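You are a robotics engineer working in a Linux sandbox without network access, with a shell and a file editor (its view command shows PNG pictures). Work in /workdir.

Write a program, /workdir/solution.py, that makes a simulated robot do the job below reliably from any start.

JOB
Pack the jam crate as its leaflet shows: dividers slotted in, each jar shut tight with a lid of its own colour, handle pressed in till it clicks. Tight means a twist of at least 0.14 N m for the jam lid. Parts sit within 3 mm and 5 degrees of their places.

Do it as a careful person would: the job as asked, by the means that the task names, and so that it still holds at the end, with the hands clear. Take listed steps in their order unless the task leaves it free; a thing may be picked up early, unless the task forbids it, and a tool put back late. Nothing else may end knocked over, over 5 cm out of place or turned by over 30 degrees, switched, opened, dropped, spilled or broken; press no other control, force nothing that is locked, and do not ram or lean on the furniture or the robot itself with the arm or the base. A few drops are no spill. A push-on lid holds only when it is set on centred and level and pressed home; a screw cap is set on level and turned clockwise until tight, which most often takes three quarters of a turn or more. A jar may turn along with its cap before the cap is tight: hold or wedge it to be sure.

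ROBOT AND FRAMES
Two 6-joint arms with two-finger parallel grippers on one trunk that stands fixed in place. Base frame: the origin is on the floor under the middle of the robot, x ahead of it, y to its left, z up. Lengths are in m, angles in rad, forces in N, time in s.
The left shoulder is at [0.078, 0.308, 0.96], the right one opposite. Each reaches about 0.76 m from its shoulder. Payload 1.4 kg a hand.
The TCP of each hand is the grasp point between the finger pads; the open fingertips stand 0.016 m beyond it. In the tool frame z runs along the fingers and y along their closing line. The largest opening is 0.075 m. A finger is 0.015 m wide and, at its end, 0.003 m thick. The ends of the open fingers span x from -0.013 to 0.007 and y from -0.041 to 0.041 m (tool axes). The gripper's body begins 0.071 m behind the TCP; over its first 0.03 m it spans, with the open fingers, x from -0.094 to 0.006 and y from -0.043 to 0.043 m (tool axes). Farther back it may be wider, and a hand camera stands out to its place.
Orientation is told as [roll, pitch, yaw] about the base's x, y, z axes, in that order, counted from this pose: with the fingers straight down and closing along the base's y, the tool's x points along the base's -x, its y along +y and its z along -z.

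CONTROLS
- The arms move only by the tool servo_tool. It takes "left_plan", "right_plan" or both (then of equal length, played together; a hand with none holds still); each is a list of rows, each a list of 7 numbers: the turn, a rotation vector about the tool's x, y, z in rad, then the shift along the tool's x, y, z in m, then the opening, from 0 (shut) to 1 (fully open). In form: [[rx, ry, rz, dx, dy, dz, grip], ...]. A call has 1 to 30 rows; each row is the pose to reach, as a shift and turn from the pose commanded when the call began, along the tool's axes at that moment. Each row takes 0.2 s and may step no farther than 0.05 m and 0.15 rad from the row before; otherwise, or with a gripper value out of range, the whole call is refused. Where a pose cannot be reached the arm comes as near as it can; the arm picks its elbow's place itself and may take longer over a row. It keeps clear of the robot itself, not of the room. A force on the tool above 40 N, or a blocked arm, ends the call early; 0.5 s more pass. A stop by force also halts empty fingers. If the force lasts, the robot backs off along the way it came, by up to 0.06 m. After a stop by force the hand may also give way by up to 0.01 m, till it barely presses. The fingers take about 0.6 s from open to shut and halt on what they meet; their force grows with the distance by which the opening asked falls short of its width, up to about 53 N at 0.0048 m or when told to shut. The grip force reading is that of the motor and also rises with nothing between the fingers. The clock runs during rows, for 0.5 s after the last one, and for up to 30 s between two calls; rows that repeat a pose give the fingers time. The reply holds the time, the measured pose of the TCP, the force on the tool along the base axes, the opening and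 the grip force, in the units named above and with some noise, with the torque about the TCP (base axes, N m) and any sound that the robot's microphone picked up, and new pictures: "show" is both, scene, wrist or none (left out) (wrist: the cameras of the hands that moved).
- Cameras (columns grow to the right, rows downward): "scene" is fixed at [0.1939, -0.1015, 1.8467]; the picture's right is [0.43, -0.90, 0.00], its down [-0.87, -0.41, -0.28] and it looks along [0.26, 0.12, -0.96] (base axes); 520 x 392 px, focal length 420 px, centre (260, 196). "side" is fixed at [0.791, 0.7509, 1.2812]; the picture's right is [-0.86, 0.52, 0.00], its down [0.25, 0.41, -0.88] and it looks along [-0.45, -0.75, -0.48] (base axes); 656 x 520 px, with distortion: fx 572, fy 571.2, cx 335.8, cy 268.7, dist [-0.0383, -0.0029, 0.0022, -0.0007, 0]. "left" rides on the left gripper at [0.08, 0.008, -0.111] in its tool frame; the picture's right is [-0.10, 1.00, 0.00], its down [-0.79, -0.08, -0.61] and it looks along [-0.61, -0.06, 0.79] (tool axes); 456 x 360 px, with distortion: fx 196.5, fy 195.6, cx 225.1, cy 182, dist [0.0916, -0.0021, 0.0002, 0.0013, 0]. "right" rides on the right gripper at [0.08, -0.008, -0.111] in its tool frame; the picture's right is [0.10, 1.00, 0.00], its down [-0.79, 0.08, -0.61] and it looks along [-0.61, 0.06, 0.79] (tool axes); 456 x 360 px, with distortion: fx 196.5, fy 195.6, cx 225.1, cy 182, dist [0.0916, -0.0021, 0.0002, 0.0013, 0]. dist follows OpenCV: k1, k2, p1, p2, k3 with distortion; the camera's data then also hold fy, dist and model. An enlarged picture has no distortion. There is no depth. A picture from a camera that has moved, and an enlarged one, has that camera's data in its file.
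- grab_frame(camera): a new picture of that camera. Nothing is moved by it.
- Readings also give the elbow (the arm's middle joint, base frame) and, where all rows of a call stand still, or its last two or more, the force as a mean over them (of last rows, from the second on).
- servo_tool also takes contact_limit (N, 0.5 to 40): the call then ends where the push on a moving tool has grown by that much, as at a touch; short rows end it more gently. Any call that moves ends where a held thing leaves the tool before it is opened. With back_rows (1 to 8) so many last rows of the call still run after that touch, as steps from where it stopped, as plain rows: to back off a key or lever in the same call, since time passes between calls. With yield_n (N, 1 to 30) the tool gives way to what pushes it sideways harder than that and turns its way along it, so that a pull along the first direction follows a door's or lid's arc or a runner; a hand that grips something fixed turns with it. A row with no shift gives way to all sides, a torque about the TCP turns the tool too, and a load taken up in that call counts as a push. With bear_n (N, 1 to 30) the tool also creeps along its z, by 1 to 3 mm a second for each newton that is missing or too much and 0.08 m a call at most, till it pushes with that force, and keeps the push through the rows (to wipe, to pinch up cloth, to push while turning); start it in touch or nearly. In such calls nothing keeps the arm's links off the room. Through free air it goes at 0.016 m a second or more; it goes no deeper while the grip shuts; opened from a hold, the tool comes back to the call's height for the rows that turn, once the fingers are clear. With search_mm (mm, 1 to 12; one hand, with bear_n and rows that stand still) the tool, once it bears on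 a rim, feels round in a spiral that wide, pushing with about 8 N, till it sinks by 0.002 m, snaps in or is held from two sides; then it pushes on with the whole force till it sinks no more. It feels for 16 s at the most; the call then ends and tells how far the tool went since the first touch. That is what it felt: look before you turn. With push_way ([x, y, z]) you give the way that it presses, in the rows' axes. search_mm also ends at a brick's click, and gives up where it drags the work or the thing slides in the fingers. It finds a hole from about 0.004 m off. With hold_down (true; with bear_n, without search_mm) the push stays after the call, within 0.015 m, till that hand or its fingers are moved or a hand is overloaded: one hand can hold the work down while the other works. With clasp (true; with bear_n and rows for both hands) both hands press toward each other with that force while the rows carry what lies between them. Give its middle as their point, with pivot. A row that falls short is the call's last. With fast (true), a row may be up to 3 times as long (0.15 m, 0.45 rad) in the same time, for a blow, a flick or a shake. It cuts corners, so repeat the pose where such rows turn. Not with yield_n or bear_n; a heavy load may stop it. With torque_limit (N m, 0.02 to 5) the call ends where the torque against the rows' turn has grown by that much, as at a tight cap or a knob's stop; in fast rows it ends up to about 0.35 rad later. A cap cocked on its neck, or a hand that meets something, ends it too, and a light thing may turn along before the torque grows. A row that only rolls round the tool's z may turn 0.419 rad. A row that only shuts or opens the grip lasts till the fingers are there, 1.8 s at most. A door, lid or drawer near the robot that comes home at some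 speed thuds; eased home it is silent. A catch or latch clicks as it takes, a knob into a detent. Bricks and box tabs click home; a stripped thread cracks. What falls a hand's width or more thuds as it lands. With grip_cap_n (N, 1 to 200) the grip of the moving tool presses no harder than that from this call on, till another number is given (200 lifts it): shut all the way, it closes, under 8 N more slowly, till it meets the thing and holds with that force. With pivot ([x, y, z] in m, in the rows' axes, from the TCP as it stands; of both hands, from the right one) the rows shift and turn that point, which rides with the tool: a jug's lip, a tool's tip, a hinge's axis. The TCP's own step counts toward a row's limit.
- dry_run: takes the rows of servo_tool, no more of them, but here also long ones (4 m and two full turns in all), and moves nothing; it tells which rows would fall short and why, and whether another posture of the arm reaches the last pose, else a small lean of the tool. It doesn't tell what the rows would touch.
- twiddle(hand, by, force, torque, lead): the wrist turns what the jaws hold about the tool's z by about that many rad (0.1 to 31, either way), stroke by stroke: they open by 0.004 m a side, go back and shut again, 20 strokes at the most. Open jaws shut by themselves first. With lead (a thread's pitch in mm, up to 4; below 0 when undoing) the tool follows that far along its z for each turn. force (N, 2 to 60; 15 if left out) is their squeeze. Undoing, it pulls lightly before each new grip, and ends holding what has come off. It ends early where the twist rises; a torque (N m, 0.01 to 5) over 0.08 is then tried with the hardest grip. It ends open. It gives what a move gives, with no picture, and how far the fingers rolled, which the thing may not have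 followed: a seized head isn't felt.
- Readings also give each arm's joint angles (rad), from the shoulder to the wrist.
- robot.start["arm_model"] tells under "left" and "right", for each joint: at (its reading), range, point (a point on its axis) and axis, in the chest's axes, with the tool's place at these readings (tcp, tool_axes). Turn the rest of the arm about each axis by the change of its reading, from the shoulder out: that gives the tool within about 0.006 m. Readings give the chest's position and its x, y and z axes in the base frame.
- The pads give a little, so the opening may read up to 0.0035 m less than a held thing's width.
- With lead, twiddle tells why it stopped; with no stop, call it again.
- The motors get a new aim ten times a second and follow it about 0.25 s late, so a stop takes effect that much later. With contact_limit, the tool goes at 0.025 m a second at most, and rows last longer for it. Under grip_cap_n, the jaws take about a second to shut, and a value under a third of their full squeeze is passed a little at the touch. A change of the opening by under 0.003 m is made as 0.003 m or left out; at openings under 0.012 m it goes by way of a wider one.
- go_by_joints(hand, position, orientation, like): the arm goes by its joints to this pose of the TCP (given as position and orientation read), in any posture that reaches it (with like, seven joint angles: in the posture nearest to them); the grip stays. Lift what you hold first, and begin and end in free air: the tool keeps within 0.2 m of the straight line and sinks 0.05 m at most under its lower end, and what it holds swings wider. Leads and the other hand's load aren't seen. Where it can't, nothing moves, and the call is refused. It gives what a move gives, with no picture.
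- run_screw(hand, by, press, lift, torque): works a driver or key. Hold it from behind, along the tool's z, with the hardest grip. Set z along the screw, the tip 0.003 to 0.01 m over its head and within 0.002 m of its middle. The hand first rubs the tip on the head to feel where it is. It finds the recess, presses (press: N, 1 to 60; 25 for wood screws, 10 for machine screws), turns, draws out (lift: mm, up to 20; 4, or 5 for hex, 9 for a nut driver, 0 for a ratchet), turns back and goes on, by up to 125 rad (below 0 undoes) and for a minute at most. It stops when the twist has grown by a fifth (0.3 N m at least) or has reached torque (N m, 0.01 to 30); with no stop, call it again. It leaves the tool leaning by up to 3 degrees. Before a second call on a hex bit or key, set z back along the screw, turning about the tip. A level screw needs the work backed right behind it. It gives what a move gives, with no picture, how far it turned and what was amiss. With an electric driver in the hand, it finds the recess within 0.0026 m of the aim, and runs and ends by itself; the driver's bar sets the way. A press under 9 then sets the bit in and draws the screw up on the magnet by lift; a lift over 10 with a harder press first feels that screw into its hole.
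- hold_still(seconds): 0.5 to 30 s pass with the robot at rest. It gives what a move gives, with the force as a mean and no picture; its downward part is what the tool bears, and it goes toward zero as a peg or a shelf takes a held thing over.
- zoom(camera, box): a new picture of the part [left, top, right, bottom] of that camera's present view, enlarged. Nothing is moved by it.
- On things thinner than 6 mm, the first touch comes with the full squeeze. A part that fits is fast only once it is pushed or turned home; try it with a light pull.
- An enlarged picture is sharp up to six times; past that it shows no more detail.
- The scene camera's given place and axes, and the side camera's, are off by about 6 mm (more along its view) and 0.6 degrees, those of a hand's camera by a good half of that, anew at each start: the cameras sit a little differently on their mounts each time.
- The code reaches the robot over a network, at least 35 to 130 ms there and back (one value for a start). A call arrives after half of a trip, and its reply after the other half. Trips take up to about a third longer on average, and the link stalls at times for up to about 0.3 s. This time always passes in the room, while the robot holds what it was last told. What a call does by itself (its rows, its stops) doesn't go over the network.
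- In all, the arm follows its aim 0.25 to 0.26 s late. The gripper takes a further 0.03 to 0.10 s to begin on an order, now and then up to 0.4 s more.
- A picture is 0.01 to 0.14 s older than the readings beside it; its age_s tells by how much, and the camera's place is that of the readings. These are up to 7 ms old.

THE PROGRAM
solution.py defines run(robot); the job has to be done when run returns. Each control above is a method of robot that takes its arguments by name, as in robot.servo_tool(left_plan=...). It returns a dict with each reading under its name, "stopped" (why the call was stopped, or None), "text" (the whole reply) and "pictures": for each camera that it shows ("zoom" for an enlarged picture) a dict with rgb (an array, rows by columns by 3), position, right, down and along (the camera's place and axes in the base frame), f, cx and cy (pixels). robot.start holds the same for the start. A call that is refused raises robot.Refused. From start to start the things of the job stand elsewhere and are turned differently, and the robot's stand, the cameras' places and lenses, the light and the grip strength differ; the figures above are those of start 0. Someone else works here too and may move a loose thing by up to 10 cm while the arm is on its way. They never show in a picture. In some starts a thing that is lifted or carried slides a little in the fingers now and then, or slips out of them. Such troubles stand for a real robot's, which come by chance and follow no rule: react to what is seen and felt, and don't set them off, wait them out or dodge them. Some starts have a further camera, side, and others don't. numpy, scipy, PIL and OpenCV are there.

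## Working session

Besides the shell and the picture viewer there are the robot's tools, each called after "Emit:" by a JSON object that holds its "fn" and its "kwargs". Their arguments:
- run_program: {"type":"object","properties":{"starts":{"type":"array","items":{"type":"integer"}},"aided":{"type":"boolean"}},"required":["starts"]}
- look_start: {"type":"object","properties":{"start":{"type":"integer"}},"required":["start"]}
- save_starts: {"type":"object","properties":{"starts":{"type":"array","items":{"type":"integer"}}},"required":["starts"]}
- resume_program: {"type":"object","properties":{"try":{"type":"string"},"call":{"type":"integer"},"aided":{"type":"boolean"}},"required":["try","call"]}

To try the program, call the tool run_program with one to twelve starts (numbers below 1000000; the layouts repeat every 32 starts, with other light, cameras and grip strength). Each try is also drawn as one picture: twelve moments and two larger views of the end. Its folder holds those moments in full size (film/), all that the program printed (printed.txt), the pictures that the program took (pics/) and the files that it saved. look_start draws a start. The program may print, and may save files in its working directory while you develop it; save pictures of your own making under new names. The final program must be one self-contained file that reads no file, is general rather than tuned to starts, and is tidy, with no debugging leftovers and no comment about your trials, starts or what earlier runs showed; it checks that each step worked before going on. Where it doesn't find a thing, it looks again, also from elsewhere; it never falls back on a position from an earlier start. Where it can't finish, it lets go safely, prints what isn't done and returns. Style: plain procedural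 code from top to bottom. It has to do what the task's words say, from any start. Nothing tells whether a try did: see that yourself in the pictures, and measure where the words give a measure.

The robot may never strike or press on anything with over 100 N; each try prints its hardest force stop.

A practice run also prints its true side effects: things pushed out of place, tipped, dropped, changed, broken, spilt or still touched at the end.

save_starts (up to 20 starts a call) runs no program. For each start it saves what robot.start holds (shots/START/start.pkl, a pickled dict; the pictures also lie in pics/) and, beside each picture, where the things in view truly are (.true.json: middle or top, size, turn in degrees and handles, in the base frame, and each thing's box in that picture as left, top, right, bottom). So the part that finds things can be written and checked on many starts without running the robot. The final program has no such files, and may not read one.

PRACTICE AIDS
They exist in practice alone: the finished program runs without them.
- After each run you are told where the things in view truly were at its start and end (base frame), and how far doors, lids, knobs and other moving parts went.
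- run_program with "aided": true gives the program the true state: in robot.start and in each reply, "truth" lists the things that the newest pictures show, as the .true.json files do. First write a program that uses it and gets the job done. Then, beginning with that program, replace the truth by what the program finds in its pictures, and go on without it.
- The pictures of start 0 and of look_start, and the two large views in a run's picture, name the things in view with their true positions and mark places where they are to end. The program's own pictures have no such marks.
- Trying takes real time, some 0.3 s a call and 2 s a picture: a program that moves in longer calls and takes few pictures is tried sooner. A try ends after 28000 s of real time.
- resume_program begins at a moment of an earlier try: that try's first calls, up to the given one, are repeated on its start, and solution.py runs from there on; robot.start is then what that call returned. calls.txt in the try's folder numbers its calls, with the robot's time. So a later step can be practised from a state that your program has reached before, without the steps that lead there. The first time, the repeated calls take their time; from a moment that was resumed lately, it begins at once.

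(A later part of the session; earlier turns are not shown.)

```bash
cd /workdir; cat src/f_filter.py src/i_plan.py
```

```text
# ---------------------------------------------------------------- what is known: a tree of frames under one Kalman filter

frames = {}
models = {}
readings = {}
notes = {}
covariance = np.zeros((6 * 34, 6 * 34))
HAND_DRIFT = np.array([0.4 * DEG, 0.5 * DEG, 0.3 * DEG, 2 * MM, 2 * MM, 2 * MM])


def spread(tilt, yaw, level, height):
    """Standard deviations of a pose, from degrees and mm."""
    return np.array([tilt * DEG, tilt * DEG, yaw * DEG, level * MM, level * MM, height * MM])


def locate(name):
    """A frame's pose in the base frame, and the twist that each of the filter's states gives it."""
    if name is None:
        return np.eye(4), np.zeros((6, len(covariance)))
    frame = frames[name]
    above, effect = locate(frame["parent"])
    local, own = arm_jacobian(frame["read"] + frame["offsets"]) if "offsets" in frame else (frame["pose"], np.eye(6))
    effect = adjoint(inverse(local)) @ effect
    effect[:, frame["slot"]] = own
    return above @ local, effect


def relative(name, base):
    (matrix, effect), (base_matrix, base_effect) = locate(name), locate(base)
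    matrix = inverse(base_matrix) @ matrix
    return matrix, effect - adjoint(inverse(matrix)) @ base_effect


def place(name, base=None):
    return relative(name, base)[0]


def loosen(name, doubt):
    """Lets a frame have moved by about this twist: along the base axes or, for a held part, the tool's axes at its pads."""
    slot, parent = frames[name]["slot"], frames[name]["parent"]
    axes = np.kron(np.eye(2), place(name)[:3, :3].T)
    if parent in HANDS and name in models:
        axes = adjoint(place(parent, name) @ shift(*PAD))
    covariance[slot, slot] += axes * doubt ** 2 @ axes.T


def set_frame(name, parent, local, doubt):
    """Starts the estimate of a frame afresh."""
    frame = frames.setdefault(name, {"slot": slice(6 * len(frames), 6 * len(frames) + 6)})
    frame.update(parent=parent, pose=local)
    covariance[frame["slot"]] = covariance[:, frame["slot"]] = 0
    loosen(name, doubt)


def attach(name, parent):
    """From now on the frame rides with another parent."""
    local, effect = relative(name, parent)
    frames[name].update(parent=parent, pose=local)
    covariance[frames[name]["slot"]] = effect @ covariance
    covariance[:, frames[name]["slot"]] = covariance @ effect.T


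def lay_down(name, parent, local, doubt):
    """A frame comes to rest on a level support: only the errors of its level place and its yaw carry over."""
    attach(name, parent)
    frames[name]["pose"] = local
    slot, axes = frames[name]["slot"], np.kron(np.eye(2), place(name)[:3, :3].T)
    level = axes * (0, 0, 1, 1, 1, 0) @ axes.T
    covariance[slot] = level @ covariance[slot]
    covariance[:, slot] = covariance[:, slot] @ level.T
    loosen(name, doubt)


def correct(effect, information, pull, final=True):
    """Takes in a measured twist, given as its information matrix and that matrix times the twist."""
    shared = covariance @ effect.T
    gain = shared @ np.linalg.inv(np.eye(len(effect)) + information @ effect @ shared)
    change = gain @ pull
    for frame in frames.values():
        if "offsets" in frame:
            frame["offsets"] = frame["offsets"] + change[frame["slot"]]
        else:
            frame["pose"] = frame["pose"] @ from_twist(change[frame["slot"]])
    if final:
        covariance[:] -= gain @ information @ shared.T
        covariance[:] = (covariance + covariance.T) / 2


def on_table():
    return [name for name in models if frames[name]["parent"] is None]


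def riding_on(parent):
    return [name for name in models if frames[name]["parent"] == parent]


def root_of(name):
    """The thing on the table that a part stands in, or the part itself."""
    return name if frames[name]["parent"] is None else root_of(frames[name]["parent"])


def note_tool(hand, tool):
    """Takes in a tool pose as the motors read it; the hand's own error changes as the arm moves."""
    arm, frame = frames[hand + " joints"], frames[hand]
    joints = arm_joints(inverse(ARM_FOOT[hand]) @ tool)
    kept = np.exp(-0.5 * np.linalg.norm(joints - arm["read"]))
    arm["read"] = joints
    frame["pose"] = from_twist(kept * to_twist(frame["pose"]))
    covariance[frame["slot"]] *= kept
    covariance[:, frame["slot"]] *= kept
    covariance[frame["slot"], frame["slot"]] += np.diag((1 - kept ** 2) * HAND_DRIFT ** 2)


def read_tool(reply, hand):
    rotation = Rotation.from_euler("xyz", reply[hand + "_orientation"]).as_matrix()
    return pose(rotation @ FINGERS_DOWN, reply[hand + "_position"])


def note(reply):
    """Takes in the readings of a move and hands the reply on."""
    readings.update(reply)
    for hand in HANDS:
        note_tool(hand, read_tool(reply, hand))
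    return reply


def camera_pose(picture):
    left, _, right = np.linalg.svd(np.transpose([picture[axis] for axis in ("right", "down", "along")]))
    return pose(left @ right, picture["position"])


def set_up_frames(start):
    for table in (frames, models, readings, notes):
        table.clear()
    readings.update(start)
    notes.update({hand + " opening": start[hand + "_grip_width"] for hand in HANDS})
    notes.update(racked=list(RACK_PLACES), slotted={}, done=[], moved=[], calibrated=False, labels={}, turned={},
                 tints={}, purple_end=np.array([1, -1, 0]))
    for camera, picture in start["pictures"].items():
        if camera in HANDS:
            tool = read_tool(start, camera)
            mount = inverse(tool) @ camera_pose(picture)
            set_frame(camera + " foot", None, ARM_FOOT[camera], spread(1.5, 1.5, 6, 6))
            set_frame(camera + " joints", camera + " foot", np.eye(4), np.full(6, 2.5 * DEG))
            frames[camera + " joints"].update(read=arm_joints(inverse(ARM_FOOT[camera]) @ tool), offsets=np.zeros(6))
            set_frame(camera, camera + " joints", np.eye(4), HAND_DRIFT)
            set_frame(camera + " camera", camera, mount, spread(0.3, 0.3, 3, 3))
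            frames[camera + " camera"].update(mount=mount, lens=picture)
        else:
            set_frame(camera + " camera", None, camera_pose(picture), spread(0.6, 0.6, 6, 12))
            frames[camera + " camera"].update(lens=picture)
# ---------------------------------------------------------------- choosing a hand and a grasp
# A task names a part, the thing it is to go onto (None: the table), its possible poses there and, as entry,
# how high over them it first meets that thing. A plan adds a hand, a grasp and their cost.

TIP_CORNERS = np.array([(5.1, 0, 16), (-7.3, 0, 16)]) * MM
PITCHES = np.arange(0, 51, 5) * DEG
HEADINGS = np.arange(0, 360, 7.5) * DEG
WIDTHS = {"short": 4 * MM, "long": 4 * MM, "jar": 34 * MM, "lid": 39.7 * MM, "handle": 13.8 * MM, "crate": 7 * MM,
          "tipped": 50 * MM}
LIFTS = {"short": 50 * MM, "long": 50 * MM, "jar": 50 * MM, "lid": 35 * MM, "handle": 35 * MM, "crate": 25 * MM,
         "tipped": 50 * MM}
RADII = {"jar": 32 * MM, "lid": 20 * MM, "handle": 100 * MM}
STROKE_STEPS = 10


def pinch(x, y, lowest, yaw, pitch, roll):
    """The tool pose whose pads lie over a point, with the fingertips reaching down to the height lowest."""
    tool = pose(turn([roll, 0, 0])) @ tool_pose((0, 0, 0), yaw, pitch)
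    pad = carry(tool, PAD)
    return shift(x - pad[0], y - pad[1], lowest - carry(tool, TIP_CORNERS)[:, 2].min()) @ tool


@functools.cache
def grasps_of(kind):
    """Tool poses in the frame of a part, each with a cost; the pitch changes fastest."""
    if kind == "tipped":
        grasps = [pinch(x * MM, 0, 14 * MM, yaw, pitch * DEG, 0) for x in (-8, 6) for yaw in (0, np.pi) for pitch in range(-50, 51, 10)]
        return np.array(grasps), np.zeros(len(grasps))
    if kind in ("jar", "lid"):
        ways = [(0, 0, 53.5 if kind == "jar" else 2.5, yaw, 0, 0) for yaw in HEADINGS]
    elif kind == "crate":
        ways = [(x, y, 22, yaw, 0, abs(x) / 57) for x in (-57, 0, 57) for y in (-59, 59) for yaw in (0, np.pi)]
        ways += [(x, y, 22, yaw, 0, 1) for x in (-87.1, 87.1) for y in (-35, 35) for yaw in (np.pi / 2, -np.pi / 2)]
    elif kind == "long":
        ways = [(x, 0, lowest, yaw, roll, abs(x) / 20 + abs(roll) / 4 + lowest / 20) for x in (0, -12, 12, -45, 45)
                for lowest in (19, 23) for yaw in (0, np.pi) for roll in (0, -3, 3, -5, 5)]
    else:
        places, lowest = ((-13, 13), 15) if kind == "short" else ((0, -25, 25), BAR_Z / MM - 11)
        ways = [(x, 0, lowest, yaw, 0, abs(x) / 15) for x in places for yaw in (0, np.pi)]
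    options = [(pinch(x * MM, y * MM, lowest * MM, yaw, pitch, roll * DEG), cost + ((pitch - 10 * DEG) / (12 * DEG)) ** 2)
               for x, y, lowest, yaw, roll, cost in ways for pitch in PITCHES]
    return tuple(np.array(column) for column in zip(*options))


def ratings(hand, kind, tools, things):
    """What each of these tool poses round a part costs in reach and clearance; infinite where it won't do."""
    room = np.minimum(slack(hand, tools), slack(hand, shift(z=LIFTS[kind]) @ tools))
    gaps, near, balls = np.full(len(tools), -np.inf), room > -0.1, hand_balls(WIDTHS[kind] + 14 * MM)
    if near.any():
        behind_tips = balls[balls[:, 2] < 0]
        over_table = (carry(tools[near], behind_tips[:, :3])[..., 2] - behind_tips[:, 3]).min(1) - TABLE_Z
        gaps[near] = np.minimum(clearance(tools[near], balls, things), over_table) / MM
    costs = 12 * (0.2 - room).clip(0) + 150 * (-room).clip(0) + 0.5 * (7 - gaps).clip(0) + 6 * (1.5 - gaps).clip(0)
    return np.where(gaps > -2, costs, np.inf)


def taking(hand, name, more=()):
    """What each grasp of a part costs where the part is."""
    grasps, costs = grasps_of(kind_of(name))
    return costs + ratings(hand, kind_of(name), place(name) @ grasps, obstacles(name) + list(more))


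def finishing(hand, task, grasps):
    """What each grasp (column) costs at each home (row); with a lid on a jar the hand must also turn a whole stroke."""
    name, base = task["name"], task["base"]
    tools = (place(base) @ task["homes"][:, None] @ grasps).reshape(-1, 4, 4)
    costs = ratings(hand, kind_of(name), tools, obstacles(name, base) if base in JARS else obstacles(name))
    costs = costs.reshape(-1, len(grasps)) + np.reshape(task["extras"], (-1, 1))
    if base in JARS:
        costs = costs + 0.3 * joints_for(hand, tools)[:, 5].reshape(costs.shape) ** 2
        costs = np.max([np.roll(costs, step, 0) for step in range(STROKE_STEPS + 1)], axis=0)
    return costs


def begun(task):
    """Whether a task's part has been left in its place without sitting right."""
    return task["base"] is not None and frames[task["name"]]["parent"] == task["base"]


def onward(hand, task):
    """What each grasp costs at its best home; a loose lid can be turned any way, so only the pitch counts there."""
    grasps = grasps_of(kind_of(task["name"]))[0]
    if task["base"] in JARS:
        costs = finishing(hand, task, grasps[:len(PITCHES)])
        return costs.ravel() if begun(task) else np.tile(costs.min(0), len(HEADINGS))
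    return finishing(hand, task, grasps).min(0)


def new_task(name, base, homes, entry=0.0, extras=0.0):
    return {"name": name, "base": base, "homes": np.array(homes), "entry": entry, "extras": extras}


def new_plan(task, hand, costs):
    return {"task": task, "hand": hand, "cost": costs.min(), "grasp": grasps_of(kind_of(task["name"]))[0][costs.argmin()]}


def cheapest(plans):
    return min((plan for plan in plans if plan and np.isfinite(plan["cost"])), key=lambda plan: plan["cost"], default=None)


def plan_direct(task):
    return cheapest(new_plan(task, hand, taking(hand, task["name"]) + onward(hand, task)) for hand in HANDS)


# ---------------------------------------------------------------- making room and bringing things within reach

CELL_X, CELL_Y = {"red": -57 * MM, "orange": 0.0, "purple": 57 * MM}, 28.7 * MM
PACKED_CRATE = assemble([block((-91, 91), (-63, 63), (0, 40), PINE), block((-82, 82), (-54, 54), (40, 75), PINE)])


def ground_plan(name, *poses):
    """The spots of the table that a thing covers at these poses and between them."""
    corners = np.concatenate([carry(where, models[name]["corners"]) for where in poses])
    return silhouette([{"corners": corners}], np.eye(4), 1000 * UP)


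def radial(hand, points):
    return np.linalg.norm(points[..., :2] - ARM_FOOT[hand][:2, 3], axis=-1)


def free_spots(name, crate_goal):
    """A few places with room for a part: within reach of both hands, or of one at least."""
    taken = [ground_plan(other, place(other)) for other in on_table() if other != name]
    taken += [notes["room"] == 0] + ([ground_plan("crate", place("crate"), crate_goal)] if "crate" in models else [])
    radius = RADII.get(kind_of(name), 42 * MM)
    room = (distance_to(np.any(taken, axis=0)) - radius) / MM
    base = np.where((room > 10) & on_mat(SPOTS, radius + 12 * MM), ((30 - room) / 10).clip(0) ** 2, np.inf)
    base += 4 * np.linalg.norm(SPOTS[..., :2] - place(name)[:2, 3], axis=2)
    left, right = (((radial(hand, SPOTS) - 0.46) / 0.04).clip(0) ** 2 for hand in HANDS)
    spots = []
    for scores in (base + left + right, base + right, base + left):
        for _ in range(3):
            for spot in spots:
                scores[np.linalg.norm(SPOTS - spot, axis=2) < 30 * MM] = np.inf
            if np.isfinite(scores.min()):
                spots.append(SPOTS.reshape(-1, 3)[scores.argmin()])
    return spots


def plan_relay(name, crate_goal, task=None):
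    """The best way to set a jar or lid down on a free spot, from which its task can go on."""
    kind = kind_of(name)
    grasps, costs = grasps_of(kind)
    takes = {hand: taking(hand, name) for hand in HANDS}
    later = {hand: costs + (onward(hand, task) if task else 2 * (hand == "left")) for hand in HANDS}
    things, plans = obstacles(name) + [(PACKED_CRATE, crate_goal)], []
    for spot in free_spots(name, crate_goal):
        there = {hand: ratings(hand, kind, shift(*spot) @ grasps, things) for hand in HANDS}
        for index, yaw in enumerate(HEADINGS):
            turned = {hand: np.roll(there[hand], -index * len(PITCHES)) for hand in HANDS}
            rest = min((turned[hand] + later[hand]).min() for hand in HANDS) + 5 + 4 * notes["moved"].count(name)
            relay = new_task(name, None, [upright(spot, yaw)])
            plans += [new_plan(relay, hand, takes[hand] + turned[hand] + rest) for hand in HANDS]
    return cheapest(plans)


def plan_righting(name):
    """The best way to stand a tipped jar up (a slight lean rights itself), or first to lay it where a hand can."""
    grasps = grasps_of("tipped")[0]
    spots = [upright(spot, yaw) for spot in free_spots(name, place("crate")) for yaw in HEADINGS[::2]]
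    if not spots:
        return None
    homes = [spot @ leaning(lean * DEG) @ inverse(LYING) for spot in spots for lean in (0, 10, 20)]
    standing, lying = new_task(name, None, homes, extras=(0, 1, 4) * len(spots)), new_task(name, None, spots)
    later = np.min([(finishing(hand, lying, grasps) + onward(hand, standing)).min(1) for hand in HANDS], axis=0)
    lying["extras"] = later + 5 + 4 * notes["moved"].count(name)
    return cheapest(map(plan_direct, (standing, lying)))


def remoteness(where):
    """What it costs to work at the crate in this pose: the right hand brings the handle, either hand the rest."""
    cells = carry(where, np.array([(x, y, 0) for x in CELL_X.values() for y in (-CELL_Y, CELL_Y)]))
    farthest = np.minimum(radial("left", cells), radial("right", cells)).max()
    return ((np.array([radial("right", where[:3, 3]) - 0.48, farthest - 0.51]) / 0.02).clip(0) ** 2).sum()


def choose_crate_goal():
    """Where the crate had best stand, and the jars and lids that are in its way there."""
    now = place("crate")
    loose = [name for name in on_table() if name in JARS + LIDS]
    staying = [ground_plan(name, place(name)) for name in on_table() if name not in ["crate", *loose]]
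    fixed = distance_to(np.any([notes["room"] == 0, *staying], axis=0))
    least = np.clip(fixed[ground_plan("crate", now) > 0].min() - GRID, GRID, 15 * MM)
    fixed[cv2.dilate(ground_plan("crate", now), disc(1)) > 0] = np.inf
    centres = np.array([place(name)[:3, 3] for name in loose]).reshape(-1, 3)
    needs = np.array([RADII[kind_of(name)] + 12 * MM for name in loose])
    needs = np.minimum(needs, map_value(distance_to(ground_plan("crate", now)), centres) - GRID)
    best = remoteness(now) - 2.5 - 2 * notes["moved"].count("crate"), now, []
    for step in itertools.product(np.arange(-0.22, 0.001, 0.01), np.arange(-0.12, 0.061, 0.01)):
        goal = shift(*step) @ now
        cost = remoteness(goal) + 5 * np.linalg.norm(step)
        if cost < best[0] and (carry(goal, models["crate"]["corners"])[:, :2] > notes["mat"][0] + 15 * MM).all():
            swept = ground_plan("crate", now, goal)
            in_way = [name for name, near in zip(loose, map_value(distance_to(swept), centres) < needs) if near]
            if fixed[swept > 0].min() >= least and cost + 1.2 * len(in_way) < best[0]:
                best = cost + 1.2 * len(in_way), goal, in_way
    return best[1:]


def stranded(name):
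    """Whether a jar or lid can be taken much better now than once the crate is full."""
    later = min(taking(hand, name, [(PACKED_CRATE, place("crate"))]).min() for hand in HANDS)
    return later > 6 and later > 3 + min(taking(hand, name).min() for hand in HANDS)


def plan_preparation():
    """While the crate holds no jar: draws it within easy reach, and fetches out what it would shut in."""
    goal, in_way = choose_crate_goal()
    if in_way:
        return cheapest(plan_relay(name, goal) for name in in_way)
    if np.linalg.norm(goal - place("crate")) > MM:
        return plan_direct(new_task("crate", None, [goal]))
    return cheapest(plan_relay(name, goal) for name in on_table()
                    if name in JARS + LIDS and notes["moved"].count(name) < 2 and stranded(name))
```

```bash
cd /workdir; cat src/g_look.py
```

```text
# ---------------------------------------------------------------- looking

LEAST_FIT = {"crate": 0.42, "lid": 0.25, "tipped": 0.42}
TINTS = {"red": (65, 0), "orange": (55, 42), "purple": (10, -15)}
JAR_SPIN = 12 * DEG
GRID = 3 * MM
SPOTS = np.stack(np.meshgrid(np.arange(0.18, 0.76, GRID), np.arange(-0.58, 0.44, GRID), [TABLE_Z], indexing="ij"), -1)[:, :, 0]


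def arm_balls(hand, camera):
    """Balls (x, y, z, radius) in a camera's frame that cover a hand's body and its forearm."""
    tool = place(hand, camera)
    elbow = carry(inverse(read_tool(readings, hand)), np.array(readings[hand + "_elbow"]))
    balls = np.r_[HAND_BALLS, np.insert(np.linspace(FOREARM_END, elbow, 10), 3, 45 * MM, axis=1)]
    return np.c_[carry(tool, balls[:, :3]), balls[:, 3]]


def take_view(robot, camera, points=SPOTS[::20, ::20].reshape(-1, 3)):
    """An enlarged picture around points of the base frame, or None where they are out of sight."""
    frame = frames[camera + " camera"]
    lens = frame["lens"]
    size = np.array(lens["rgb"].shape[1::-1], float)
    seen = carry(inverse(place(camera + " camera")), points)
    flat = (seen[:, :2] / np.maximum(seen[:, 2:], 0.02)).clip(-2, 2)
    flat *= 1 + lens.get("dist", [0])[0] * (flat ** 2).sum(1, keepdims=True)
    pixels = (flat * lens["f"] + (lens["cx"], lens["cy"])).clip(0, size)
    if np.ptp(pixels, axis=0).min() < 1:
        return None
    half = size / 2 * np.clip(1.1 * (np.ptp(pixels, axis=0) / size).max(), 1 / 6, 1)
    middle = np.clip((pixels.min(0) + pixels.max(0)) / 2, half, size - half)
    box = np.r_[middle - half, middle + half].round()
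    picture = robot.zoom(camera=camera, box=[int(side) for side in box])["pictures"]["zoom"]
    if camera in HANDS:
        note_tool(camera, camera_pose(picture) @ inverse(frame["mount"]))
    arms = np.zeros((0, 4)) if camera in HANDS else np.concatenate([arm_balls(hand, camera + " camera") for hand in HANDS])
    return {"camera": camera + " camera", "image": cv2.GaussianBlur(np.asarray(picture["rgb"], np.float32), (0, 0), 0.7),
            "f": picture["f"], "centre": np.array([picture["cx"], picture["cy"]]) - 0.5, "arms": arms}


def model_of(name):
    if name in HANDS:
        return assemble(finger_solids(readings[name + "_grip_width"]))
    return models[name]


def view_of(robot, camera, name, margin=4 * MM):
    """An enlarged picture of where a thing may be."""
    effect = relative(name, camera + " camera")[1]
    margin += 2.5 * np.sqrt(np.diag(effect @ covariance @ effect.T)[3:].max())
    points = carry(place(name), model_of(name)["point"])
    return take_view(robot, camera, np.concatenate([points + margin * way for way in np.r_[np.eye(3), -np.eye(3)]]))


def fit_view(view, name, least):
    """Fits a thing to a picture and, from the quality least on, takes the fit in. Returns its quality."""
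    model = model_of(name)
    middle, size = model["point"].mean(0), model["point"].std(0).max() * 1.5
    for last in (False, True):
        placed, effect = relative(name, view["camera"])
        sight = middle - inverse(placed)[:3, 3]
        blur = max(0.15 * MM, 0.5 * np.linalg.norm(sight) / view["f"])
        bias = np.diag(np.repeat([blur / size, blur], 3) ** 2)
        bias[3:, 3:] += np.outer(sight, sight) * (0.7 * blur / size) ** 2
        bias = adjoint(shift(*middle)) @ bias @ adjoint(shift(*middle)).T
        prior = 2 * effect @ covariance @ effect.T + 4 * bias
        others = [(model_of(other), place(other, view["camera"])) for other in [*models, *HANDS] if other != name]
        twist, information, quality = fit_model(view, model, placed, prior, others)
        if quality < least:
            return quality
        final = last or np.linalg.norm(twist[3:]) + size * np.linalg.norm(twist[:3]) < 4 * MM
        damping = np.linalg.inv(np.eye(6) + information @ bias)
        correct(effect, damping @ information, damping @ (information + np.linalg.inv(prior)) @ twist, final)
        if final:
            return quality


def recognise(view, name, slip=None):
    """Whether a picture shows a thing where it should be or, if that fits clearly better, moved by about slip."""
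    if view is None:
        return False
    least = LEAST_FIT.get(kind_of(name), 0.33)
    if slip is not None:
        better, before = max(least + 0.1, fit_view(view, name, np.inf) + 0.08), covariance.copy()
        loosen(name, slip)
        covariance[frames[name]["slot"], frames[name]["slot"]][2, 2] += JAR_SPIN ** 2 * (name in JARS)
        if fit_view(view, name, better) >= better:
            say("SLIPPED", name)  #DEV
            return True
        covariance[:] = before
    return fit_view(view, name, least) >= least


def measure(robot, camera, name, slip=None):
    """Looks at a thing. Returns whether it is there."""
    return recognise(view_of(robot, camera, name, 4 * MM if slip is None else 8 * MM), name, slip)


def colours_at(view, points):
    """The picture's colours at rows of points of the base frame; grey where they are out of the picture."""
    places = project(view, carry(inverse(place(view["camera"])), points))
    shown = ((places > 0) & (places < view["image"].shape[1::-1])).all(-1, keepdims=True)
    return np.where(shown, sample(view["image"], places), 128.0)


def ring_colours(view, where, radii, heights):
    """The picture's colours along level rings (mm) round the axis of a pose."""
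    rings = [np.insert(circle(radius), 2, height, axis=1) for radius in radii for height in heights]
    return colours_at(view, carry(where, np.array(rings) * MM))


def tint_seen(view, where, kind):
    """Red less green and green less blue of a lid or the jam in a jar, by its most vivid places: glare pales the rest."""
    colours = ring_colours(view, where, range(4, 17, 3), (2, 8, 14) if kind == "lid" else (30, 44, 58))
    vivid = np.ptp(colours, axis=2)
    return -np.diff(np.median(colours[vivid >= np.percentile(vivid, 70)], axis=0))


def tint_error(tint, name):
    return ((tint - TINTS[colour_of(name)]) ** 2).sum()


def sort_by_colour(names):
    """Shares out the names of like things on the table anew, so that their tints suit them best as a whole."""
    errors = [[tint_error(notes["tints"][old], new) - (old == new) for new in names] for old in names]
    renamed = {names[old]: names[new] for old, new in zip(*linear_sum_assignment(errors))}
    for table in (frames, notes["tints"], notes["labels"]):
        table.update({new: table[old] for old, new in renamed.items() if old in table})


def is_checked(view, where):
    """Whether the checked pattern of a lid's top shows at this pose."""
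    logs = np.log(ring_colours(view, where, (6, 8, 10), [LID_HEIGHT / MM]) + 15)
    pattern = np.median(np.abs(np.roll(logs, 3, 1) - 2 * logs + np.roll(logs, -3, 1)).max(2))
    say("pattern %.2f" % pattern)  #DEV
    return pattern > 0.12


def read_labels(view, name):
    """Tells a jar's labelled sides by their print and turns its frame's y toward them. Returns whether it had to."""
    across, high = np.meshgrid(np.arange(-17, 18), np.arange(15, 35))
    face = np.stack([across, np.full(across.shape, -25), high], -1) * MM
    for quarter in range(4):
        side = place(name) @ upright((0, 0, 0), quarter * np.pi / 2)
        facing = -unit(carry(inverse(side), place(view["camera"])[:3, 3]) - face.mean((0, 1)))[1]
        green = np.log(colours_at(view, carry(side, face))[..., 1] + 15)
        detail = np.abs(green[:, 6:] - 2 * green[:, 3:-3] + green[:, :-6]).mean()
        notes["labels"][name] += (-1) ** quarter * np.clip((detail - 0.085) / 0.03, -1, 1) * np.clip((facing - 0.03) / 0.07, 0, 1)
    say("labels", name, "%.2f" % notes["labels"][name])  #DEV
    if notes["labels"][name] >= 0:
        return False
    quarter_turn, slot = upright((0, 0, 0), np.pi / 2), frames[name]["slot"]
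    notes["labels"][name] *= -1
    frames[name]["pose"] = frames[name]["pose"] @ quarter_turn
    covariance[slot] = adjoint(quarter_turn).T @ covariance[slot]
    covariance[:, slot] = covariance[:, slot] @ adjoint(quarter_turn)
    return True


# ---------------------------------------------------------------- maps of the table, and finding things on it

def mat_map(view):
    """For each spot of the table's grid, how much it looks like bare mat (0 to 1)."""
    logs = np.log(cv2.blur(colours_at(view, SPOTS), (2, 2)) + 5)
    blueness = logs[..., 1:] - logs[..., :1]
    bluish = (blueness > (0.05, 0.2)).all(-1)
    usual = np.median(blueness[bluish], axis=0) if bluish.any() else 1.0
    return (2.5 * (blueness / usual).min(-1) - 0.7).clip(0, 1).astype(np.float32)


def find_mat(view):
    """The mat's lowest and highest x and y."""
    pieces, stats = cv2.connectedComponentsWithStats((mat_map(view) > 0.7).astype(np.uint8))[1:3]
    mat = pieces == 1 + stats[1:, cv2.CC_STAT_AREA].argmax()
    rows, columns = (np.flatnonzero(mat.sum(axis) > least)[[0, -1]] for axis, least in ((1, 60), (0, 12)))
    return SPOTS[rows, columns, :2]


def on_mat(points, margin):
    low, high = notes["mat"]
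    return ((points[..., :2] > low + margin) & (points[..., :2] < high - margin)).all(-1)


def bare_map(view):
    """Like mat_map; off the mat, a spot is bare where it looks like the rest of its row."""
    logs = np.log(cv2.blur(colours_at(view, SPOTS), (2, 2)) + 5)
    tint = logs - 0.8 * logs.mean(-1, keepdims=True)
    plain = (1.5 - np.linalg.norm(tint - median_filter(tint, (1, 61, 1)), axis=2) / 0.08).clip(0, 1)
    return np.maximum(mat_map(view), plain * ~on_mat(SPOTS, 8 * MM)).astype(np.float32)


def silhouette(solids, where, eye):
    """The spots of the table's grid that solids hide from an eye."""
    mask = np.zeros(SPOTS.shape[:2], np.uint8)
    for part in solids:
        rays = carry(where, part["corners"]) - eye
        cells = (eye + rays * (TABLE_Z - eye[2]) / np.minimum(rays[:, 2:], -0.01) - SPOTS[0, 0])[:, 1::-1] / GRID
        cv2.fillConvexPoly(mask, cv2.convexHull((8 * cells).round().astype(np.int32)), 1, shift=3)
    return mask


def disc(cells):
    return cv2.getStructuringElement(cv2.MORPH_ELLIPSE, (2 * cells + 1, 2 * cells + 1))


def distance_to(mask):
    return GRID * cv2.distanceTransform((mask == 0).astype(np.uint8), cv2.DIST_L2, 5).clip(0, 1000)


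def map_value(grid, points):
    """What a map of the table holds under points of the base frame."""
    cells = ((points[..., :2] - SPOTS[0, 0, :2]) / GRID).round().astype(int).clip(0, np.array(grid.shape) - 1)
    return grid[cells[..., 0], cells[..., 1]]


def map_strangers(view):
    """Notes where the mat lies, and how far each spot is from anything on it that is not a known part."""
    notes["mat"], eye = find_mat(view), place(view["camera"])[:3, 3]
    known = np.any([silhouette(models[name]["solids"], place(name), eye) for name in models] + [SPOTS[..., 2] < 0], axis=0)
    strange = (mat_map(view) < 0.15) & on_mat(SPOTS, 12 * MM) & (distance_to(known) > 12 * MM)
    notes["room"] = distance_to(cv2.morphologyEx(strange.astype(np.uint8), cv2.MORPH_OPEN, np.ones((2, 2))))


def undisturbed(robot):
    """Whether no bare mat shows where a thing should stand."""
    bare, eye = mat_map(take_view(robot, "scene")) > 0.8, place("scene camera")[:3, 3]
    cores = [cv2.erode(silhouette(models[name]["solids"], place(name), eye), np.ones((5, 5))) > 0 for name in on_table()]
    say("bare", {n: round(float(bare[c].mean()), 2) for n, c in zip(on_table(), cores) if bare[c].mean() > 0.03})  #DEV
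    return all(bare[core].sum() <= 0.2 * core.sum() for core in cores)


def search(view, solids, rests):
    """Poses on the table, best first, at which the solids' outline matches what covers the table."""
    bare, eye = bare_map(view), place(view["camera"])[:3, 3]
    middle = np.array(bare.shape) // 2
    scores = np.zeros((len(rests), *bare.shape), np.float32)
    for rows, columns in itertools.product(*(np.array_split(np.arange(n), 1 + n // 70) for n in bare.shape)):
        tile = np.ix_(rows, columns)
        for score, rest in zip(scores, rests):
            inside = silhouette(solids, shift(*SPOTS[tuple(middle)]) @ rest, eye + SPOTS[tuple(middle)] - SPOTS[tile].mean((0, 1)))
            border = cv2.dilate(inside, disc(4)) - cv2.dilate(inside, disc(1))
            left, top, width, height = cv2.boundingRect(np.r_[np.argwhere(border), [middle]][:, ::-1].astype(np.int32))
            kernel = (border / max(1, border.sum()) - inside / max(1, inside.sum()))[top:top + height, left:left + width]
            score[tile] = cv2.filter2D(bare, -1, kernel, anchor=(int(middle[1] - left), int(middle[0] - top)),
                                       borderType=cv2.BORDER_CONSTANT)[tile]
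    best = scores.max(0) * on_mat(SPOTS, -25 * MM)
    peaks = np.argwhere((best == cv2.dilate(best, np.ones((13, 13)))) & (best > 0.3))
    return [shift(*SPOTS[row, column]) @ rests[scores[:, row, column].argmax()]
            for row, column in sorted(peaks, key=lambda peak: -best[tuple(peak)])]


def build_model(name):
    """The rack's model includes the parts that still stand in it, the crate's the dividers that are home."""
    inside = {"rack": {part: RACK_PLACES[part] for part in notes["racked"]}, "crate": notes["slotted"]}.get(name, {})
    return assemble(solids_of(name) + [piece for part, where in inside.items() for piece in moved(solids_of(part), where)])


def rests_of(kind):
    """The poses in which a kind of part is looked for."""
    yaws = {"crate": range(0, 180, 5), "rack": range(-40, 41, 5), "jar": range(0, 90, 15),
            "tipped": range(0, 360, 15), "lid": [0]}[kind]
    return [upright((0, 0, 0), yaw * DEG) for yaw in yaws]


def occupied(point):
    """Whether a point of the table lies under a thing that is known."""
    return any(depth_outside(part, carry(inverse(place(name)), point[None] + 3 * MM * UP))[0] < 5 * MM
               for name in on_table() for part in models[name]["solids"])


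def suppose(view, name, where):
    """Enters a thing at a rough pose on the table. Returns how well the view agrees."""
    models[name] = build_model(name)
    set_frame(name, view["camera"], inverse(place(view["camera"])) @ where, np.zeros(6))
    lay_down(name, None, where, spread(0.1, {"jar": 15, "tipped": 12, "lid": 0}.get(kind_of(name), 4), 5, 0.1))
    return fit_view(view, name, np.inf)


def identify(robot, camera, where, names):
    """Takes a close look at a likely pose, and enters the one of these like things that it shows."""
    kind = kind_of(names[0])
    corners = carry(where, build_model(names[0])["corners"])
    view = take_view(robot, camera, np.r_[corners + 10 * MM, corners - 10 * MM])
    if view is None or kind == "lid" and not is_checked(view, where):
        return
    name, reversed_pose = names[0], where @ upright((0, 0, 0), np.pi)
    if kind in ("jar", "lid"):
        tint = tint_seen(view, where, kind)
        name = min(names, key=lambda name: tint_error(tint, name))
        notes["tints"][name] = tint
        say("tint", name, tint)  #DEV
    if kind == "crate" and where[:3, 0] @ notes["purple_end"] < 0:
        where = reversed_pose
    if kind == "tipped" and suppose(view, name, reversed_pose) > suppose(view, name, where):
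        where = reversed_pose
    suppose(view, name, where)
    if len(visible_edges(view, models[name], place(name, view["camera"]), [])[0]) < 50 or not recognise(view, name):
        del models[name]
    elif kind == "jar":
        notes["labels"][name] = 0.0
        read_labels(view, name)


def missing():
    """The things to search for; a jar that was known and is gone may have tipped over."""
    names = [name for name in ("crate", "rack", *JARS, *LIDS)
             if name not in models and name not in notes["done"] and TIPPED.get(name) not in models]
    return names + [TIPPED[name] for name in names if name in notes["labels"]]


def find_in_view(robot, view):
    """Looks over as much of the table as a view shows for the things that are missing."""
    camera = kind_of(view["camera"])
    for kind in ("crate", "rack", "jar", "lid", "tipped"):
        wanted = [name for name in missing() if kind_of(name) == kind]
        if not wanted:
            continue
        solids, tries = build_model(wanted[0])["solids"], len(wanted) + 12
        for part in riding_on(wanted[0]):
            solids += moved(models[part]["solids"], frames[part]["pose"])
        before = place(view["camera"])
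        for where in search(view, solids, rests_of(kind)):
            where[:2, 3] = carry(place(view["camera"]) @ inverse(before), where[:3, 3])[:2]
            if wanted and tries and not occupied(where[:3, 3]):
                identify(robot, camera, where, wanted)
                wanted, tries = [name for name in wanted if name not in models], tries - 1
        standing = [name for name in on_table() if kind_of(name) == kind]
        if kind in ("jar", "lid") and standing:
            sort_by_colour(standing)
```

```bash
cd /workdir; cat src/c_parts.py | head -115; cat dev/e17.py; cat dev/trace.py; cat dev/refit.py
```

```text
# ---------------------------------------------------------------- the parts (models in mm, origin under the middle)

MAT, PINE, BIRCH, WALNUT = (85, 105, 145), (205, 160, 100), (215, 190, 130), (130, 80, 55)
GREY, STEEL, WHITE, BLACK = (125, 120, 100), (200, 200, 200), (240, 240, 240), (25, 25, 27)
JAMS = {"red": (170, 45, 50), "orange": (215, 125, 50), "purple": (75, 55, 75)}
CLOTHS = {"red": (190, 70, 75), "orange": (220, 150, 70), "purple": (125, 85, 160)}
FLOOR_Z, WALL_Z, SOCKET_Z = 4.7 * MM, 40 * MM, 33.8 * MM
DIVIDER_HEIGHT, JAR_HEIGHT, LID_HEIGHT, BAR_Z = 34 * MM, 66 * MM, 14 * MM, 108.2 * MM
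RACK_PLACES = {"short divider 1": shift(0, 80 * MM, 6 * MM), "short divider 2": shift(0, 40 * MM, 6 * MM),
               "long divider": shift(0, 0, 6 * MM), "handle": shift(0, -46 * MM, 6 * MM)}

JARS, LIDS = ([f"{kind} {colour} {number}" for colour in JAMS for number in (1, 2)] for kind in ("jar", "lid"))
TIPPED = {name: name.replace("jar", "tipped") for name in JARS}


def kind_of(name):
    """Names start with the kind of part; those of jars and lids go on with their colour."""
    return name.split()[0]


def colour_of(name):
    return name.split()[1]


def crate_solids():
    solids = [block((-90.6, 90.6), (-62.5, 62.5), (0, 4), PINE)]
    steel = {"colour": STEEL, "crease": 0.3, "weight": 0.5}
    for s in (1, -1):
        solids += [block((-90.6, 90.6), (s * 57.4, s * 62.5), (4, 40), PINE),
                   block((s * 85.6, s * 90.6), (-57.4, 57.4), (4, 40), PINE),
                   block((s * 98.1, s * 100.6), (-13, 13), (12, 33.8), **steel)]
        solids += [block(xs, (s * 55.4, s * 57.4), (4, 40), PINE)
                   for xs in ((-85.6, -30.85), (-26.15, 26.15), (30.85, 85.6))]
        for t in (1, -1):
            solids += [block((s * 83.6, s * 85.6), (t * 2.35, t * 55.4), (4, 40), PINE),
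                       block((s * 90.6, s * 98.1), (t * 10.5, t * 13), (12, 33.8), **steel)]
    return solids


def short_divider_solids():
    wing = np.array([(2.45, 0), (53.95, 0), (56.7, 2.75), (56.7, 34), (3.95, 34), (2.45, 31)])
    return [slab(wing * (s, 1), 1, -2, 2, BIRCH) for s in (1, -1)] + [block((-2.45, 2.45), (-2, 2), (0, 16.5), BIRCH)]


def long_divider_solids():
    wing = np.array([(30.95, 0), (82.25, 0), (85, 2.75), (85, 34), (30.95, 34)])
    solids = [block((-26.05, 26.05), (-2, 2), (0, 34), BIRCH)]
    for s in (1, -1):
        solids += [slab(wing * (s, 1), 1, -2, 2, BIRCH), block((s * 26.05, s * 30.95), (-2, 2), (17.5, 34), BIRCH)]
    return solids


def handle_solids():
    legs = [block((s * 91.6, s * 97.1), (-9.8, 9.8), (0, 120), WALNUT) for s in (1, -1)]
    return legs + [slab(circle(6.9, 24) + (0, BAR_Z / MM), 0, -91.6, 91.6, WALNUT)]


def rack_solids():
    solids = [block((-49.8, 49.8), (-16, 96), (0, 6), GREY), block((-104, 104), (-61.6, -16), (0, 6), GREY)]
    for s in (1, -1):
        solids += [block((-34.8, 34.8), (y + s * 2.3, y + s * 8.3), (6, 16), GREY) for y in (0, 40, 80)]
        solids += [block((x - 5.8, x + 5.8), (s * 10.3 - 46, s * 15.6 - 46), (6, 16.5), GREY) for x in (-94.35, 94.35)]
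    return solids


def jar_solids(colour):
    jam, filling, glass = np.array(JAMS[colour]), rounded_square(22.85, 8.5), rounded_square(24.9, 8.9)
    return [stack([(filling * 0.995, 5.8), (filling * 0.995, 45.9)], 0.8 * jam + 0.1 * np.array(MAT), crease=0, weight=0.5),
            patch(filling, 46.2, 1.15 * jam + 15, spacing=3 * MM),
            stack([(glass, 2), (glass, 42)], MAT, crease=0, weight=0.3, opaque=False),
            stack([(glass, 0), (glass, 48), (0.75 * glass, 52)], MAT, crease=0, weight=0, opaque=False),
            stack([(circle(16.9), 52), (circle(16.9), 65.7)], (150, 150, 150), crease=0, weight=0),
            patch(circle(17), 66, WHITE), patch(circle(15.1), 66.2, 0.5 * jam + 40)]


def leaning(angle):
    """The pose of a jar that is tilted toward +x over the edge of its bottom."""
    return pose(turn([0, angle, 0]), 24.9 * MM * np.sin(angle) * UP)


LYING = shift(x=-30 * MM) @ leaning(90 * DEG)


def tipped_solids(colour):
    """A jar that lies on its side with its mouth toward +x."""
    jam, _, glass, body = jar_solids(colour)[:4]
    neck = stack([(circle(16.9), 45), (circle(16.9), 66)], STEEL, crease=0, spacing=3 * MM)
    return moved([jam, glass, body, neck], LYING)


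def lid_solids(colour):
    cloth = np.array(CLOTHS[colour])
    return [stack([(circle(19.85), 0.3), (circle(19.85), 13.2)], 0.7 * cloth ** 2 / cloth.max(), crease=0),
            patch(circle(19.35), 14, 0.7 * cloth + 70, weight=0.7)]


def finger_solids(opening):
    """Both fingers in the tool's frame, their pads that far (m) apart."""
    sections = ((16, 3.1, -7.3, 5.1, 0.45), (-12.1, 7.7, -26.1, 5.8, 0), (-32, 15.9, -44, 6, 0), (-55, 25.4, -94, 6, 0))
    rings = np.array([[(front, inner, z), (front, outer, z), (back, 3, z), (back, inner, z)]
                      for z, outer, back, front, inner in sections]) + (0, opening / MM / 2, 0)
    return [solid(rings[k:k + 2] * (1, s, 1), BLACK, crease=0, weight=weight, spacing=2 * MM)
            for s in (1, -1) for k, weight in enumerate((1, 1, 0))]


def solids_of(name):
    kind = kind_of(name)
    if kind in ("jar", "tipped", "lid"):
        return {"jar": jar_solids, "tipped": tipped_solids, "lid": lid_solids}[kind](colour_of(name))
    return {"crate": crate_solids, "rack": rack_solids, "handle": handle_solids,
            "short": short_divider_solids, "long": long_divider_solids}[kind]()
PARTS = [*GROOVES, "handle"]
_say = say
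def say(*a):
    if a and a[0] in ('settled', 'entered', 'lower') and notes.get('truth') and any(map(riding_on, HANDS)):
        name = (riding_on('left') + riding_on('right'))[0]
        T = notes['truth'][max(notes['truth'])]
        c = [t for t in T if t['name'] == 'jam crate']; d = [t for t in T if t['name'] == name.rstrip(' 12')]
        if c and d:
            d = max(d, key=lambda t: t['centre'][2]); C = upright(c[0]['centre'], c[0]['yaw'] * DEG)
            a += ('TRUE', carry(inverse(C), np.array(d['centre'])) / MM, wrap((d['yaw'] - c[0]['yaw']) * DEG, np.pi / 2) / DEG, d['tilt'], max(notes['truth']) - NCALL[0])
    _say(*a)
def stranded(name): return False
import pickle, os, time, sys, json
LOG = open('trace.txt', 'w'); NCALL = [0]; FITS = []
np.set_printoptions(precision=1, suppress=True, linewidth=200)
def say(*a):
    print('[%d %.0fs]' % (NCALL[0], readings.get('t', 0)), *a, file=LOG, flush=True)
def tw(T):
    t = to_twist(T); return np.r_[t[:3] / DEG, t[3:] / MM]
class Traced:
    def __init__(s, robot):
        s.robot = robot; s.start = robot.start; s.Refused = robot.Refused
    def __getattr__(s, name):
        f = getattr(s.robot, name)
        def g(**k):
            r = f(**k); NCALL[0] += 1
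            opts = {a: b for a, b in k.items() if not a.endswith('plan')}
            if r.get('truth'): notes['truth'] = {**notes.get('truth', {}), NCALL[0]: r['truth']}
            extra = [l for l in r['text'].splitlines() if not l.startswith(('left', 'right', 'chest', 't:', 'stops so far', 'truth'))] if name != 'zoom' and name != 'grab_frame' else []
            if name != 'zoom' and (opts or extra or r.get('stopped')):
                h = k.get('hand') or ('left' if 'left_plan' in k else 'right')
                say('   call', name, opts, 'F', r.get(h + '_wrist_force'), 'M', r.get(h + '_wrist_torque'), 'w', r.get(h + '_grip_width'), str(r.get('stopped'))[:75], [e[:200] for e in extra if not r.get('stopped') or r['stopped'][:30] not in e])
            return r
        return g
_fit_view, _fit_model = fit_view, fit_model
LAST = {}; DRY = {}
def fit_model(view, model, placed, cov, others):
    out = _fit_model(view, model, placed, cov, others)
    LAST.setdefault('first', (placed, cov)); LAST.update(placed=placed @ from_twist(out[0]), others=others, model=model, info=out[1])
    return out
def fit_view(view, name, least):
    LAST.clear(); q = _fit_view(view, name, least)
    if least == np.inf or (q < least and DRY.get("n") == NCALL[0] and not DRY.get("wide")):
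        DRY.update(n=NCALL[0], wide=least != np.inf, q=q); return q
    i, cue, w = visible_edges(view, LAST['model'], LAST['placed'], LAST['others'])
    im = cv2.resize(view['image'][:, :, ::-1].clip(0, 255).astype(np.uint8), None, fx=1.5, fy=1.5, interpolation=cv2.INTER_CUBIC)
    for u, c in zip(project(view, carry(LAST['placed'], LAST['model']['point'][i])), cue.any(1)):
        cv2.circle(im, (int(((u[0] + .5) * 1.5 - .5) * 16), int(((u[1] + .5) * 1.5 - .5) * 16)), 14, (0, 255, 0) if c else (255, 0, 255), -1, cv2.LINE_AA, 4)
    cv2.putText(im, '%d %s %.2f' % (NCALL[0], name, q), (4, 18), 0, .6, (0, 255, 255), 2)
    cv2.imwrite('raw%04d.jpg' % NCALL[0], view['image'][:, :, ::-1].clip(0, 255).astype(np.uint8), [cv2.IMWRITE_JPEG_QUALITY, 96])
    cv2.imwrite('fit%04d.jpg' % NCALL[0], im, [cv2.IMWRITE_JPEG_QUALITY, 80])
    d = inverse(LAST['first'][0]) @ LAST['placed']
    say('fit', view['camera'][:5], name, 'q %.2f' % q, 'n', len(i), 'moved', tw(d), 'other %.2f' % DRY['q'] if DRY.get('n') == NCALL[0] else '', '' if q >= least else 'REJECTED')
    FITS.append(dict(n=NCALL[0], name=name, camera=view['camera'], q=q, placed=LAST['placed'], info=LAST['info'], first=LAST['first'], f=view['f'], centre=view['centre'], arms=view['arms'],
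                     read={h: frames[h + ' joints']['read'] for h in HANDS}, width={h: readings[h + '_grip_width'] for h in HANDS}, parent=frames[name]['parent'],
                     others={o: place(o, view['camera']) for o in [*models, *HANDS] if o != name}, racked=list(notes['racked']), slotted=dict(notes['slotted'])))
    return q
def checkpoint():
    pickle.dump((frames, list(models), {k: v for k, v in notes.items()}, covariance, NCALL[0]), open('state%04d.pkl' % NCALL[0], 'wb')); say('checkpoint'); pickle.dump(FITS, open('fits.pkl', 'wb')) 
def restore(robot, path):
    f, m, n, c, k = pickle.load(open(path, 'rb')); frames.update(f); notes.update(n); notes['calibrated'] = True; notes.setdefault('tints', {n: np.array(TINTS[colour_of(n)], float) for n in JARS + LIDS}); covariance[:] = 0; covariance[:len(c), :len(c)] = c; NCALL[0] = k
    for name in m: models[name] = build_model(name)
    if 'left_position' in robot.start: note(robot.start)
def snap(robot, camera, points, tag):
    p = take_view(robot, camera, np.array(points))
    if p is not None: cv2.imwrite('snap%04d_%s.jpg' % (NCALL[0], tag), p['image'][:, :, ::-1].clip(0, 255).astype(np.uint8))
"""offline refit helpers: F=fits(run); refit(run,f,extra_cov,more_others)"""
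from st import *
def fits(run): return pickle.load(open(f'/workdir/runs/{run}/fits.pkl','rb'))
def view_for(run,f):
    im=cv2.imread(f'/workdir/runs/{run}/raw{f["n"]:04d}.jpg')[:,:,::-1].astype(np.float32)
    return dict(camera=f['camera'],image=np.ascontiguousarray(im),f=f['f'],centre=f['centre'],arms=f.get('arms',np.zeros((0,4))))
def mod(f,name):
    notes.update(racked=f['racked'],slotted=f['slotted'])
    return assemble(finger_solids(f['width'][name])) if name in HANDS else build_model(name)
def refit(run,f,extra=np.zeros(6),more=(),out=None,model=None):
    v=view_for(run,f); placed,cov=f['first']; m=model or mod(f,f['name'])
    others=[(mod(f,o),p) for o,p in f['others'].items()]+list(more)
    t,info,q=fit_model(v,m,placed,cov+2*np.diag(np.square(extra)),others)
    if out:
        P=placed@from_twist(t); i,cue,w=visible_edges(v,m,P,others); im=cv2.resize(v['image'][:,:,::-1].astype(np.uint8),None,fx=1.5,fy=1.5,interpolation=cv2.INTER_CUBIC)
        for u,c in zip(project(v,carry(P,m['point'][i])),cue.any(1)): cv2.circle(im,(int(((u[0]+.5)*1.5-.5)*16),int(((u[1]+.5)*1.5-.5)*16)),14,(0,255,0) if c else (255,0,255),-1,cv2.LINE_AA,4)
        cv2.imwrite(out,im)
    return np.r_[t[:3]/DEG,t[3:]/MM].round(1),round(q,2)
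```

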